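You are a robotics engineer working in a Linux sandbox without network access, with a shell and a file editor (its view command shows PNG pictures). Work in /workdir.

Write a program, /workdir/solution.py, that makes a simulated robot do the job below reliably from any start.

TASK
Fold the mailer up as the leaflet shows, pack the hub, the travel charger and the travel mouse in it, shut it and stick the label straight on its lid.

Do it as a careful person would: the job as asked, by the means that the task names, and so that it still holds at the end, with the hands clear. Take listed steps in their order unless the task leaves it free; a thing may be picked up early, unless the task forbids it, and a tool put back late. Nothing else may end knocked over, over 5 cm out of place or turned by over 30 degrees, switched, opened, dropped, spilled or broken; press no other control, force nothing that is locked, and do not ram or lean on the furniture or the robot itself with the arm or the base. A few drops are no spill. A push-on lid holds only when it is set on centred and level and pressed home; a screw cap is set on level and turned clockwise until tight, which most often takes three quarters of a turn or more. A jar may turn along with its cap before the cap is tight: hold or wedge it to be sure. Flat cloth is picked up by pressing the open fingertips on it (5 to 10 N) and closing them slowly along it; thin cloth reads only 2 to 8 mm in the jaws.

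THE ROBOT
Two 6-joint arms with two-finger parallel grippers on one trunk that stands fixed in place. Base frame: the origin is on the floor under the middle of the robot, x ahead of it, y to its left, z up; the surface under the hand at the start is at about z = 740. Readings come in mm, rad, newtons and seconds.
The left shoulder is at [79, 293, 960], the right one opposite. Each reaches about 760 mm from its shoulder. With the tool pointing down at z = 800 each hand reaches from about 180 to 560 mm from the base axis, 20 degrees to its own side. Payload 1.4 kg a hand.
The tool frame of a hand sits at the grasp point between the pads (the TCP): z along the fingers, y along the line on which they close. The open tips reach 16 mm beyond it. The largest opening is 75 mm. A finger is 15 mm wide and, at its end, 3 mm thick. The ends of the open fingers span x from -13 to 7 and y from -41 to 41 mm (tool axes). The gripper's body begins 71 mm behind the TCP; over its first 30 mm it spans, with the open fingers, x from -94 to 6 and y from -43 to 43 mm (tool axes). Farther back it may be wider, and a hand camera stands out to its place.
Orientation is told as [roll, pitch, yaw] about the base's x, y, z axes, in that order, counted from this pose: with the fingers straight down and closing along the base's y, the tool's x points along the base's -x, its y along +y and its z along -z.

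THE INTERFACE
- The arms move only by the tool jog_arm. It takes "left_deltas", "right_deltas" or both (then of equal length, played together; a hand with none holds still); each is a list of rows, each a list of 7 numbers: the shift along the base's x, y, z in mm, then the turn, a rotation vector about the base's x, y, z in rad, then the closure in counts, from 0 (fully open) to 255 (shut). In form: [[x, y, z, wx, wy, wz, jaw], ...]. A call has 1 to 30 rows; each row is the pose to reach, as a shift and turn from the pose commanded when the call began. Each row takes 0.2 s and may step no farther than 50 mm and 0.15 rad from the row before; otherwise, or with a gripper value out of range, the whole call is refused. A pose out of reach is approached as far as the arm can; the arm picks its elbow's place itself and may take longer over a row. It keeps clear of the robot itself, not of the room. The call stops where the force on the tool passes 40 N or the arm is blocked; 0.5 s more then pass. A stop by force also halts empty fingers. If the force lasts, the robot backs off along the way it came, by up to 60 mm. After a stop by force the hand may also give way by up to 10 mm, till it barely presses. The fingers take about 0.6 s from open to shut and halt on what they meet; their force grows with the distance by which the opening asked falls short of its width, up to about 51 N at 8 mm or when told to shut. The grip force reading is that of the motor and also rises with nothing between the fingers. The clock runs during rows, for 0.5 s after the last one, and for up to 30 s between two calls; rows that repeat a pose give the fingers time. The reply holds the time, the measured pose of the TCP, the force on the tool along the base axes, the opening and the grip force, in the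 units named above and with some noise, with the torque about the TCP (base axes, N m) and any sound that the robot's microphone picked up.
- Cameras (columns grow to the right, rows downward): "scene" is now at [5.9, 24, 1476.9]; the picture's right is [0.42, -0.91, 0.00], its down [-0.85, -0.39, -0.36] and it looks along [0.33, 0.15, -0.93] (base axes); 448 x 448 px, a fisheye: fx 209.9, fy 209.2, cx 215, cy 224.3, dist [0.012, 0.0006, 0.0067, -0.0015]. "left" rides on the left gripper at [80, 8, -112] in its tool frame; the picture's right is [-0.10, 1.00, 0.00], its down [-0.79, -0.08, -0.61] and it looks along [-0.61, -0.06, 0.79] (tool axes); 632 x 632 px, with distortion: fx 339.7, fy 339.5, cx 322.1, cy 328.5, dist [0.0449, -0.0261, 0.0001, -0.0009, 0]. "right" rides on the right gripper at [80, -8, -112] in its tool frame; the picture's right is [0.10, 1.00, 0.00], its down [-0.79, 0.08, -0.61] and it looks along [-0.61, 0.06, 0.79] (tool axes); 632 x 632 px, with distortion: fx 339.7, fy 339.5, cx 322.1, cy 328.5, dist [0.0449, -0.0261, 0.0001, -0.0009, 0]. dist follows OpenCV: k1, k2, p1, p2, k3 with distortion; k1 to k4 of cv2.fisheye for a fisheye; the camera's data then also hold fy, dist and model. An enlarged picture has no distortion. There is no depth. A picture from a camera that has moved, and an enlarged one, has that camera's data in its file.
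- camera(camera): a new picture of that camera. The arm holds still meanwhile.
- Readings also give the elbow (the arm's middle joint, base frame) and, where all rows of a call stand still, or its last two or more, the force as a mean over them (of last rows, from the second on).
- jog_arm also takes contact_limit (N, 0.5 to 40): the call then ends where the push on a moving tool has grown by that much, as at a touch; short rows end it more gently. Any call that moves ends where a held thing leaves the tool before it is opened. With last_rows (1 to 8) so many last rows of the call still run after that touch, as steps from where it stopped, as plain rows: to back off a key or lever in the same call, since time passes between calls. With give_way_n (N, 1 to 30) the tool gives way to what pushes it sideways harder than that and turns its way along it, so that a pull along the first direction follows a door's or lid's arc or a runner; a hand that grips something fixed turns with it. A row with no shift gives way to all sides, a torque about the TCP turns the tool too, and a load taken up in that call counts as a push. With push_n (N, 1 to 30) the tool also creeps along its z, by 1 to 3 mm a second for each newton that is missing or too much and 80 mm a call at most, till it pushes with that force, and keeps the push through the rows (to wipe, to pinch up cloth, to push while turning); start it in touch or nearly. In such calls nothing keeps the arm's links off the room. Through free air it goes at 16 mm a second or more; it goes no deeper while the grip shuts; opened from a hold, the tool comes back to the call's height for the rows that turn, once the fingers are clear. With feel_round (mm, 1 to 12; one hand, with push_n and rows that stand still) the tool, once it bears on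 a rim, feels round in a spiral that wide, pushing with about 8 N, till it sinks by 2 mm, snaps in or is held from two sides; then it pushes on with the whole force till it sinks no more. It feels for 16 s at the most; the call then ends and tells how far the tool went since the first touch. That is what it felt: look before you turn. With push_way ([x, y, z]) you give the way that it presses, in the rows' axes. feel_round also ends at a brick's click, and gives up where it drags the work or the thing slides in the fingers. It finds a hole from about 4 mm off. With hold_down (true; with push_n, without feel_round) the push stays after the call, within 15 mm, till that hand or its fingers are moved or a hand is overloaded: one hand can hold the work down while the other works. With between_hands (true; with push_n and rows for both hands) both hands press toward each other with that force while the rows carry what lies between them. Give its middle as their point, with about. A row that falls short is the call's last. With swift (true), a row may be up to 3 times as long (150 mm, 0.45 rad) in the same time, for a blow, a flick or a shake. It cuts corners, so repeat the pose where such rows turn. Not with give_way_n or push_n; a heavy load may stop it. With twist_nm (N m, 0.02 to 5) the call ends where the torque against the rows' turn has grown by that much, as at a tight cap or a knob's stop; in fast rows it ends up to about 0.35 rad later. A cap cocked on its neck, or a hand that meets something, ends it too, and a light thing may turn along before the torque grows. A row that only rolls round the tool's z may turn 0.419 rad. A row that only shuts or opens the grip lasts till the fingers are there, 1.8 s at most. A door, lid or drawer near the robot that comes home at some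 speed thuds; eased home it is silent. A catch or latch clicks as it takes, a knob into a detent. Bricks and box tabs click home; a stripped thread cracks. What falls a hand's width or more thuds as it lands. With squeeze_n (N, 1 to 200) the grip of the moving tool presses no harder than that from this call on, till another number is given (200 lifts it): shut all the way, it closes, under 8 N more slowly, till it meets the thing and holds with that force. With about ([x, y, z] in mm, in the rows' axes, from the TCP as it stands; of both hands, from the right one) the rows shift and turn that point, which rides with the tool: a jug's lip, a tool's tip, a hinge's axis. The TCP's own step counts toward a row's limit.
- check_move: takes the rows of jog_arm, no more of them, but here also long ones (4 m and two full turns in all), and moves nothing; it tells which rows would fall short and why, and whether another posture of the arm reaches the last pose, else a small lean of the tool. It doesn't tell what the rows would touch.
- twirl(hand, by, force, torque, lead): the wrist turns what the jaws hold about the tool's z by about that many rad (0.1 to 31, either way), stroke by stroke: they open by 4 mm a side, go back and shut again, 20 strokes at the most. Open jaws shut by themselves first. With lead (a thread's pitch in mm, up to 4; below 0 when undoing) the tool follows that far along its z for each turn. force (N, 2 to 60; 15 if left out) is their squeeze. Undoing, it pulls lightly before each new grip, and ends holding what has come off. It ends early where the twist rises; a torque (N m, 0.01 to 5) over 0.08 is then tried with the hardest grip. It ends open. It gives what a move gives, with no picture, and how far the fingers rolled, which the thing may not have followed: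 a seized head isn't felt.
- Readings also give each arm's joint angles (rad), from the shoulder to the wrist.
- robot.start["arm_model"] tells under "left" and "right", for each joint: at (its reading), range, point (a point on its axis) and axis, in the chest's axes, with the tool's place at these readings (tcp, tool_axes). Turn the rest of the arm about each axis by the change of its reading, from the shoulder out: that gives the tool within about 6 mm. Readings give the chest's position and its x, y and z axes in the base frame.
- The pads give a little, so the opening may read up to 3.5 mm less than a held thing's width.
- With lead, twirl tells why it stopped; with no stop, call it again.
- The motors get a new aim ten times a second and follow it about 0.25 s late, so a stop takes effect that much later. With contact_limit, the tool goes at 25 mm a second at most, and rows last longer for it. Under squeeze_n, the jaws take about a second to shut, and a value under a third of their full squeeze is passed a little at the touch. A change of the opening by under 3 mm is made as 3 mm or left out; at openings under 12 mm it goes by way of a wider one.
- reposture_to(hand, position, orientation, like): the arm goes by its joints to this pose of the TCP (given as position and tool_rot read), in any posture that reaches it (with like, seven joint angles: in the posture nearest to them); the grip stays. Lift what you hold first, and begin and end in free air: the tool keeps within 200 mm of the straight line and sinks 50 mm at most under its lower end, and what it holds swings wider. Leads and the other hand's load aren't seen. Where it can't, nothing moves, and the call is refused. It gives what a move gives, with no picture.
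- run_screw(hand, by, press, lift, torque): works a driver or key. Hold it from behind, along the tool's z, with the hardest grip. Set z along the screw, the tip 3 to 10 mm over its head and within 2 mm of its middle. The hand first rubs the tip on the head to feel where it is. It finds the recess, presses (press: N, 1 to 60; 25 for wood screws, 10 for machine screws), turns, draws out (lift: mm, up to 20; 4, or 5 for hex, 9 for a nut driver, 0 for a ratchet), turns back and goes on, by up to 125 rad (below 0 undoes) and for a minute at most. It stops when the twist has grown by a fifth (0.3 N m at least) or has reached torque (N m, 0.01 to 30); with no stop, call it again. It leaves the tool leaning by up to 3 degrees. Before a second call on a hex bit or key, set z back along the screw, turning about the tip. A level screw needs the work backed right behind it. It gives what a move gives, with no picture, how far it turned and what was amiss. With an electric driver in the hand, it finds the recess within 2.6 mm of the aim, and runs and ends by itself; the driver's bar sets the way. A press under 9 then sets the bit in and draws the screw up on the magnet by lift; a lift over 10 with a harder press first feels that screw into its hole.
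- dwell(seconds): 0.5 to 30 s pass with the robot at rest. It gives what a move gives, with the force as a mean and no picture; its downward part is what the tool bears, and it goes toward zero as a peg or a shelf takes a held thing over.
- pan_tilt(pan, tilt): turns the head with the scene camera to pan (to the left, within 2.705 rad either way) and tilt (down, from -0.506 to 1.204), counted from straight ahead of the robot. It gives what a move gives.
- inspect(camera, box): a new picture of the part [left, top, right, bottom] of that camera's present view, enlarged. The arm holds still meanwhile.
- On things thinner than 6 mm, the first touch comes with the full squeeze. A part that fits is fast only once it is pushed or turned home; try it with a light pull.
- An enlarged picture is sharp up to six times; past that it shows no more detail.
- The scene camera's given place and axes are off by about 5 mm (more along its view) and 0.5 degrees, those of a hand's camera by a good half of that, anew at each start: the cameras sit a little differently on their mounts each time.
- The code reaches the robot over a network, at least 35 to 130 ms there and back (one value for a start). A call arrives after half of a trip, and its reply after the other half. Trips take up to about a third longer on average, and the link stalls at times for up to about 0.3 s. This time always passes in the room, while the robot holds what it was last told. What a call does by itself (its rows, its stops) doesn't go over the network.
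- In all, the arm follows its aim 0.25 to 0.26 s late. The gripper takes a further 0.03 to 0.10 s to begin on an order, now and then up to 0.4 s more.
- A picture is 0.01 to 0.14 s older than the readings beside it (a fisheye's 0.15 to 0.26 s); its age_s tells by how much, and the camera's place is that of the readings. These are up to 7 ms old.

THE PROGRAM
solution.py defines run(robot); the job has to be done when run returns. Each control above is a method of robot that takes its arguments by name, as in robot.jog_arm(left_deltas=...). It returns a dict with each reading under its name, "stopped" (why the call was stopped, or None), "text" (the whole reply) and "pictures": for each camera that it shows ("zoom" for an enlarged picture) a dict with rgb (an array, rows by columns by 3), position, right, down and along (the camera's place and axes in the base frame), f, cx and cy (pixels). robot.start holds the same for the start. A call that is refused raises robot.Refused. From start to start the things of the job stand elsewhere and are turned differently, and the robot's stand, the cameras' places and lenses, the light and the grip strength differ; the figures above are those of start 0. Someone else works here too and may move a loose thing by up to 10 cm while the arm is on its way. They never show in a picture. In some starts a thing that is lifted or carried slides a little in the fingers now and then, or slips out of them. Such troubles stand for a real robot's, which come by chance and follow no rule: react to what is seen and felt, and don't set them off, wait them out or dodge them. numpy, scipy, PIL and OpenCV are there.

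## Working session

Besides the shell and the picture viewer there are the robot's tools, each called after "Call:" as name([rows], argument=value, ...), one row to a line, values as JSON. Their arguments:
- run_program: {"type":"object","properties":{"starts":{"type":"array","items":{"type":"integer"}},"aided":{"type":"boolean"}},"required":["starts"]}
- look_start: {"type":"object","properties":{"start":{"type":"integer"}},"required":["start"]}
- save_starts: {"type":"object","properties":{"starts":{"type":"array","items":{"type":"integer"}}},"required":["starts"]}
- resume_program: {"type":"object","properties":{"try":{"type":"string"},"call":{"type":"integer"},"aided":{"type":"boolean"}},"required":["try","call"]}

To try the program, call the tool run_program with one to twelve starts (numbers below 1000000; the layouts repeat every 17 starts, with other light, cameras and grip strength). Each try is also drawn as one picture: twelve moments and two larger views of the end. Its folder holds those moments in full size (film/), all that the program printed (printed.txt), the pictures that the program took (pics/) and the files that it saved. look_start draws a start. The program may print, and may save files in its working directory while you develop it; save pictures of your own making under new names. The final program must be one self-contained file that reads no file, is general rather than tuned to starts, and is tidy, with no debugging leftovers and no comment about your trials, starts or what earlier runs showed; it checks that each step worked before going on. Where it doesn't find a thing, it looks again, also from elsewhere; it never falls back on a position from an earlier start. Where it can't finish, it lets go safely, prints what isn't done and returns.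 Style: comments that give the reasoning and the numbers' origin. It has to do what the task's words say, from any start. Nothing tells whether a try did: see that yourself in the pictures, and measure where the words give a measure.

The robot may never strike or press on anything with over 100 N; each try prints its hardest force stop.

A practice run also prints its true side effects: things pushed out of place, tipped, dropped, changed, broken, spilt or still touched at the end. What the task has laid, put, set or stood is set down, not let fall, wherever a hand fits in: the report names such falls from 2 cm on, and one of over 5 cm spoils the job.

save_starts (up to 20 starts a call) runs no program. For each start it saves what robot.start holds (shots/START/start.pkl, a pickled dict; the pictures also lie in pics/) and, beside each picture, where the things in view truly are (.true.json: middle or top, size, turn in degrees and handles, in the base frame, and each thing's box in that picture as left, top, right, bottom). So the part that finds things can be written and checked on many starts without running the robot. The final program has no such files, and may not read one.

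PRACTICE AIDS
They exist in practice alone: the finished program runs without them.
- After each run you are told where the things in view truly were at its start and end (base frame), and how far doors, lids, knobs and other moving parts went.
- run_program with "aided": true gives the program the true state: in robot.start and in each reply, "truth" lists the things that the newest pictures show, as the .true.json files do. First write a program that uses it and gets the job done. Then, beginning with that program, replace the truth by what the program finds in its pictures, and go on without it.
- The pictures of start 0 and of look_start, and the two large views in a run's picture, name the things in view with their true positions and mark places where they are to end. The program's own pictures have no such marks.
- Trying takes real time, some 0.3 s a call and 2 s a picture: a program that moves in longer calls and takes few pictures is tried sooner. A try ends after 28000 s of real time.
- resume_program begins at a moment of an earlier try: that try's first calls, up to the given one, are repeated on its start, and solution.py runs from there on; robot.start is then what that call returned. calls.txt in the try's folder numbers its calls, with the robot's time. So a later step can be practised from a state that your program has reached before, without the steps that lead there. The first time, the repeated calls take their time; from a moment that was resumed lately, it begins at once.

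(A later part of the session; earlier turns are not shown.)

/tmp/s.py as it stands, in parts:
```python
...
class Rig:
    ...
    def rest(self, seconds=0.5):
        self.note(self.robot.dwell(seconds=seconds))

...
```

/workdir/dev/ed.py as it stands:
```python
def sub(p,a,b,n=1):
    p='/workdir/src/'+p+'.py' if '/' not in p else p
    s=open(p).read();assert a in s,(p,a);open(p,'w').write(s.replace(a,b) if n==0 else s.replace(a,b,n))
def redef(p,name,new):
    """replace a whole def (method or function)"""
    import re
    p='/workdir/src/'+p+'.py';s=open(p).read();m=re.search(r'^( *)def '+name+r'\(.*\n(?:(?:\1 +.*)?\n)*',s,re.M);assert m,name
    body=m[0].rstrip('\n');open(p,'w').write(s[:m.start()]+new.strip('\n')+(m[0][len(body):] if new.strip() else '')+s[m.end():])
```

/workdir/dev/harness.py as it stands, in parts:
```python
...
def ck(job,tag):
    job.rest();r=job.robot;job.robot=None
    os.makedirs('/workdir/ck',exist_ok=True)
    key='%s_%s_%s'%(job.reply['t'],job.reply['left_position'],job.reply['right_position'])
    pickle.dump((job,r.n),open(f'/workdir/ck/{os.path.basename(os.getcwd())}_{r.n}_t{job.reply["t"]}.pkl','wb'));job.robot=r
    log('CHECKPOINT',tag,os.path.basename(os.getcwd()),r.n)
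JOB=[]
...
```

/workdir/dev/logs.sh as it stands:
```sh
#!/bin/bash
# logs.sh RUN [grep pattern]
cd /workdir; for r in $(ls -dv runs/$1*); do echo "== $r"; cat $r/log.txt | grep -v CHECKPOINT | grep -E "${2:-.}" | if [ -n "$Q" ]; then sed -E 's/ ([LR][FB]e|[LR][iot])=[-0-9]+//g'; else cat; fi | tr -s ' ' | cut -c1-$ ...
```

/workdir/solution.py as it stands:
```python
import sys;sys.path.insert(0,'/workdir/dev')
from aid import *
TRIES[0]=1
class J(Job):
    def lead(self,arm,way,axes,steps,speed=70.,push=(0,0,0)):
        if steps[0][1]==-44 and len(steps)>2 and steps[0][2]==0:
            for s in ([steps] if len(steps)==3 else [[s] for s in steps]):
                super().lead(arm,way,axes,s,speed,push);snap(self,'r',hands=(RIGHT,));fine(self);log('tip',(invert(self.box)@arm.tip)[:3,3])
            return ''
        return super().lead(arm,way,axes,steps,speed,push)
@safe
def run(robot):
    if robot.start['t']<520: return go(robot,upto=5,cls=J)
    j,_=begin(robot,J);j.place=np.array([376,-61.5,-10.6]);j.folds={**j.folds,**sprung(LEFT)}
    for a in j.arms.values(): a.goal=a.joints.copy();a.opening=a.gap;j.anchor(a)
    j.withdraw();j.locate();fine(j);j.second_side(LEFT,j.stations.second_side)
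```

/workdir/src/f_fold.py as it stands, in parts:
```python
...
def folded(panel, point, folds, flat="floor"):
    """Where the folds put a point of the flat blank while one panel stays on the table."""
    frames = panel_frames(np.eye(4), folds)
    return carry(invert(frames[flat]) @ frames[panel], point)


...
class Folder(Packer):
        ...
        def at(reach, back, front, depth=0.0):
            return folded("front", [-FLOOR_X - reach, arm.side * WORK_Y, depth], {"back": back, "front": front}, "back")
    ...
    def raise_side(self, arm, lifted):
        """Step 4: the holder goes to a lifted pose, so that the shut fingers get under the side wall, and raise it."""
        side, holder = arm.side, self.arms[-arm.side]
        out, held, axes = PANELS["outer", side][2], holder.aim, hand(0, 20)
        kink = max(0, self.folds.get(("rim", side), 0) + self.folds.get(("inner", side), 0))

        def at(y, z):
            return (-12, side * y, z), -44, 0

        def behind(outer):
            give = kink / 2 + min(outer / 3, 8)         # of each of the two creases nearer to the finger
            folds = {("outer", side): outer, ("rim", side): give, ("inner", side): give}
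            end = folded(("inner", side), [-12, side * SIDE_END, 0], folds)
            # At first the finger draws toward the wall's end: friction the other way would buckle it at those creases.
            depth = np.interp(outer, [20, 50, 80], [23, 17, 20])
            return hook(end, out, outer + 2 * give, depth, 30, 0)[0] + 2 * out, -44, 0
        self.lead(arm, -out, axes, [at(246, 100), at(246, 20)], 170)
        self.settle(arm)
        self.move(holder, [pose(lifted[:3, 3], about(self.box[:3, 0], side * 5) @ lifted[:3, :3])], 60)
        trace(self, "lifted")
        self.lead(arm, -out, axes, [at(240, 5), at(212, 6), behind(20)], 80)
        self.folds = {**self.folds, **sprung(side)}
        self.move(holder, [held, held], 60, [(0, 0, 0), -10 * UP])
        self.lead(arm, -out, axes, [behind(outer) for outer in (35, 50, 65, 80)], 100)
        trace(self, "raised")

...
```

```bash
cd /workdir/dev; find ../ck -size 0 -delete; cat > p1.py <<'E'
from ed import *
sub('f_fold','''        kink = max(0, self.folds.get(("rim", side), 0) + self.folds.get(("inner", side), 0))
''','''        # Each of the two creases nearer to the finger gives by 7 degrees, on top of any bend that it has.
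        give = 7 + max(0, self.folds.get(("rim", side), 0) + self.folds.get(("inner", side), 0)) / 2
''')
redef('f_fold','behind','''
        def behind(outer):
            # The finger draws a little toward the wall's end; friction the other way would buckle it.
            folds = {("outer", side): outer, ("rim", side): give, ("inner", side): give}
            return folded(("inner", side), [-12, side * (200 + outer / 25), -3], folds), -44, 0
''')
sub('f_fold','at(212, 6), behind(20)]','at(210, 6), behind(13)]')
sub('f_fold','(35, 50, 65, 80)]','(30, 47, 64, 80)]')
sub('/workdir/dev/harness.py',"job.rest();r=job.robot;job.robot=None","job.rest();r=job.robot;job.robot=None;C=job.__class__;job.__class__=Job")
sub('/workdir/dev/harness.py',";job.robot=r\n",";job.robot=r;job.__class__=C\n")
E
python p1.py; cd ..; sed -n '/def raise_side/,/def lies_flat/p' src/f_fold.py; sed -i 's/            for s in (\[steps\]/            snap(self,"r",hands=(RIGHT,));fine(self)\n&/' solution.py
```

```text
    def raise_side(self, arm, lifted):
        """Step 4: the holder goes to a lifted pose, so that the shut fingers get under the side wall, and raise it."""
        side, holder = arm.side, self.arms[-arm.side]
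        out, held, axes = PANELS["outer", side][2], holder.aim, hand(0, 20)
        # Each of the two creases nearer to the finger gives by 7 degrees, on top of any bend that it has.
        give = 7 + max(0, self.folds.get(("rim", side), 0) + self.folds.get(("inner", side), 0)) / 2

        def at(y, z):
            return (-12, side * y, z), -44, 0

        def behind(outer):
            # The finger draws a little toward the wall's end; friction the other way would buckle it.
            folds = {("outer", side): outer, ("rim", side): give, ("inner", side): give}
            return folded(("inner", side), [-12, side * (200 + outer / 25), -3], folds), -44, 0
        self.lead(arm, -out, axes, [at(246, 100), at(246, 20)], 170)
        self.settle(arm)
        self.move(holder, [pose(lifted[:3, 3], about(self.box[:3, 0], side * 5) @ lifted[:3, :3])], 60)
        trace(self, "lifted")
        self.lead(arm, -out, axes, [at(240, 5), at(210, 6), behind(13)], 80)
        self.folds = {**self.folds, **sprung(side)}
        self.move(holder, [held, held], 60, [(0, 0, 0), -10 * UP])
        self.lead(arm, -out, axes, [behind(outer) for outer in (30, 47, 64, 80)], 100)
        trace(self, "raised")

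    def lies_flat(self, side):
```

Call:
resume_program(try="110_start130", call=336, aided=true)

```text
start 130: the program ran to its end; ended at 601 s after 56 calls; force stops 0; side effects: none; picture: runs/114_start130/film.png
truly, at the start (base frame, mm): mailer middle [438.0, -112.0, 741.0], turned -58.0 degrees; hub middle [386.0, 141.0, 748.0], turned 24.0 degrees; mailer inside top [442.0, -109.0, 743.0], turned -58.0 degrees; travel charger middle [312.0, -460.0, 751.0], turned -16.0 degrees; travel mouse middle [544.0, 191.0, 752.0], turned -13.0 degrees; label middle [460.0, -405.0, 815.0], turned -118.0 degrees; mailer left front ear middle [301.0, -51.0, 741.0], turned to -0.0 degrees (shut 90.0, open 0.0); mailer left inner wall middle [334.0, 54.0, 741.0], turned to 0.0 degrees (shut 90.0, open 0.0); mailer left wall top middle [351.0, 27.0, 741.0], turned to 0.0 degrees (shut 90.0, open 0.0); mailer left outer wall middle [368.0, 0.0, 741.0], turned to -0.0 degrees (shut 90.0, open 0.0); mailer left back ear middle [443.0, 39.0, 741.0], turned to 0.0 degrees (shut 90.0, open 0.0); mailer front wall middle [367.0, -157.0, 741.0], turned to 0.0 degrees (shut 90.0, open 0.0); mailer right front ear middle [434.0, -262.0, 741.0], turned to -0.0 degrees (shut 90.0, open 0.0); mailer right outer wall middle [509.0, -223.0, 741.0], turned to -0.0 degrees (shut 90.0, open 0.0); mailer back wall middle [510.0, -66.0, 741.0], turned to -0.0 degrees (shut 90.0, open 0.0); mailer left lid wing middle [522.0, 74.0, 741.0], turned to 0.0 degrees (shut 90.0, open 0.0)
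truly, at the end (base frame, mm): mailer middle [387.0, -65.0, 741.0], turned -101.0 degrees; hub middle [478.0, 325.0, 748.0], turned 3.0 degrees; mailer inside top [391.0, -66.0, 743.0], turned -101.0 degrees; travel charger middle [312.0, -460.0, 751.0], turned -16.0 degrees; travel mouse middle [579.0, 224.0, 752.0], turned -139.0 degrees; label middle [460.0, -405.0, 815.0], turned -118.0 degrees; mailer right lid wing middle [417.0, -186.0, 854.0], turned to -0.5 degrees (shut 90.0, open 0.0); mailer right wall top middle [367.0, -163.0, 799.0], turned to 79.8 degrees (shut 90.0, open 0.0); mailer right outer wall middle [367.0, -167.0, 770.0], turned to 89.6 degrees (shut 90.0, open 0.0); mailer right inner wall middle [368.0, -160.0, 772.0], turned to 99.3 degrees (shut 90.0, open 0.0); mailer right front ear middle [336.0, -157.0, 769.0], turned to 89.5 degrees (shut 90.0, open 0.0); mailer right back ear middle [399.0, -170.0, 769.0], turned to 89.5 degrees (shut 90.0, open 0.0); mailer left front ear middle [376.0, 39.0, 769.0], turned to 89.5 degrees (shut 90.0, open 0.0); mailer left wall top middle [407.0, 33.0, 799.0], turned to 81.7 degrees (shut 90.0, open 0.0); mailer left outer wall middle [408.0, 36.0, 770.0], turned to 89.6 degrees (shut 90.0, open 0.0); orange clip caddy middle [340.0, 300.0, 759.0], turned -84.0 degrees
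truly, parts that move: mailer left front ear turns from 90 (shut) to 0 (open) degrees: -0 at the start, -18.3 to 135.5 on the way, 89.5 at the end; mailer left inner wall turns from 90 (shut) to 0 (open) degrees: 0 at the start, 0 to 112.6 on the way, 97.5 at the end; mailer left wall top turns from 90 (shut) to 0 (open) degrees: 0 at the start, -0.2 to 99.4 on the way, 81.7 at the end; mailer left outer wall turns from 90 (shut) to 0 (open) degrees: -0 at the start, -0 to 90.5 on the way, 89.6 at the end; mailer left back ear turns from 90 (shut) to 0 (open) degrees: 0 at the start, 0 to 142.1 on the way, 89.5 at the end; mailer front wall turns from 90 (shut) to 0 (open) degrees: 0 at the start, 0 to 90.3 on the way, 89.9 at the end; mailer right front ear turns from 90 (shut) to 0 (open) degrees: -0 at the start, -0 to 89.5 on the way, 89.5 at the end; mailer right outer wall turns from 90 (shut) to 0 (open) degrees: -0 at the start, -0 to 89.6 on the way, 89.6 at the end
```

```bash
cd /workdir; for r in 114; do W=130 dev/logs.sh $r | sed -E 's/ (R[FB]e|R[iot])=[-0-9]+//g' | grep -v "\] r:\|ear over\|gripped"; done
```

```text
== runs/114_start130
RESUMED /workdir/ck/110_start130_336_t513.8.pkl 513.8
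--- 5 the second side wall [336] t=513.8
[342] survey [355. -21. 0.4] err[ 1.1 -1.8 0.3] 0.98 lid:8 | box 363,-14,742 h0 B~88 F=90 LFe=-18
[345] survey [375. -54. -9.8] err[ 2. -1.9 -0.9] 0.99 lid:9 | box 382,-47,743 h-9 TILT 1 B=88 F=90
[348] survey [376.5 -62. -10.2] err[ 1.5 -1.9 -0.3] 0.99 lid:9 | box 384,-55,743 h-10 TILT 1 B=88 F=90 R
[360] lifted: box 382,-57,761 h-10 TILT 4 B~88 F=90
 fine [0.7, -0.2, 0.2] tab y 225.2 z 2.9
 fine [6.8, 4.7, 4.2] tab y 222.5 z 25.2
tip [-11.2 202.7 25.1]
 fine [12.7, 9.5, 8.7] tab y 215.1 z 46.4
 fine [21.1, 14.4, 12.8] tab y 200.7 z 69.3
tip [-12.6 189.9 51.3]
 fine [36.7, 15.6, 8.5] tab y 181.5 z 91.6
tip [-11.3 170.6 71.3]
 fine [57.4, 13.3, 6.7] tab y 148.9 z 112.6
tip [-12.2 144.9 90.7]
 fine [74.2, 12.8, 6.3] tab y 115.7 z 121.1
tip [-13.5 117.9 97.2]
[380] raised: box 383,-59,741 h-11 F=90 LFe=88 Li=6 Lo=74 Lt=13 Lw=-1
[381] roll: box 383,-59,741 h-11 B~89 F=90 LBe=90 LFe=90 Li=44 Lo=90 Lt=99 | l off [-0.2 -3.1 -0.6] F [-2
[386] squeezed: box 385,-60,741 h-12 B=89 F=90 LBe=90 LFe=90 Li=113 Lo=90 Lt=67 Lw=-1 | l off [ 2.6 -1.4 2.1] F [-1 1 5] g14
 # 387 heard: click, click
[387] down: box 387,-65,742 h-12 B=89 F=90 LBe=90 LFe=90 Li=99 Lo=90 Lt=82 Lw=-1 | l off [-1.9 -6.2 -6.8] F [1 3 8] g25.3
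[388] pressed: box 387,-65,741 h-11 B~89 F=90 LBe=90 LFe=90 Li=98 Lo=90 Lt=82 Lw=-1 lid=5 | l off [-1.4 1.5 -1.2] F [ 3 -2 0
[391] survey [378.5 -71.5 -11.8] err[ 0.5 -1.4 -0.9] 0.99 lid:6 | box 387,-65,741 h-11 B~89 F~90 LFe=90 Lo=90 Lt=82 
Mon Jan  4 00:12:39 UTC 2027
```

```bash
cd /workdir && ls && wc -l src/*.py
```

```text
ck
dev
old
pics
runs
shots
solution.py
src
start0
   168 src/a_base.py
    79 src/b_card.py
   295 src/c_arm.py
   128 src/d_blank.py
   189 src/d_sight.py
   232 src/e_bench.py
   300 src/e_move.py
   195 src/e_pack.py
   398 src/f_fold.py
   182 src/g_shut.py
   176 src/h_label.py
   116 src/i_job.py
  2458 total
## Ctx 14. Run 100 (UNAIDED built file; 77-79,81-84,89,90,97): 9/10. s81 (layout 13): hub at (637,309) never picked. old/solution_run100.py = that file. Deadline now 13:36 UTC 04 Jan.
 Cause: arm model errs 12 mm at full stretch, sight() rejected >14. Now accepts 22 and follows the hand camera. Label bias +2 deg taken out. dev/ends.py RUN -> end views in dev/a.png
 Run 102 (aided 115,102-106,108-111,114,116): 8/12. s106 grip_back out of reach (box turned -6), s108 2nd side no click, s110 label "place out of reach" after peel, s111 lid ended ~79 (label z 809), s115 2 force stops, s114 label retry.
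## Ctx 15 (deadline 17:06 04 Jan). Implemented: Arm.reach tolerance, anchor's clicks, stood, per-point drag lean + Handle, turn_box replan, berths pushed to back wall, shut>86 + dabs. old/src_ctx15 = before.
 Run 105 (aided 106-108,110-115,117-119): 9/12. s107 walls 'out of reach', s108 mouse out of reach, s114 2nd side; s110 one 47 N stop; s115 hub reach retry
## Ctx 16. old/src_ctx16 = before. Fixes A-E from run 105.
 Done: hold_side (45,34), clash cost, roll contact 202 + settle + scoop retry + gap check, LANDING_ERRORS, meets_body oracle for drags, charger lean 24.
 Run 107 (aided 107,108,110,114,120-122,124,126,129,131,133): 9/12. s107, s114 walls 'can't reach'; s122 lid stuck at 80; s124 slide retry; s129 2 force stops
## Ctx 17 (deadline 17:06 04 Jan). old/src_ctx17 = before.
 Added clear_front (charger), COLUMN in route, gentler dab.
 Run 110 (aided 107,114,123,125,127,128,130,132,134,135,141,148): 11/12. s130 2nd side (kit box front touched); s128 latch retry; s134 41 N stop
```

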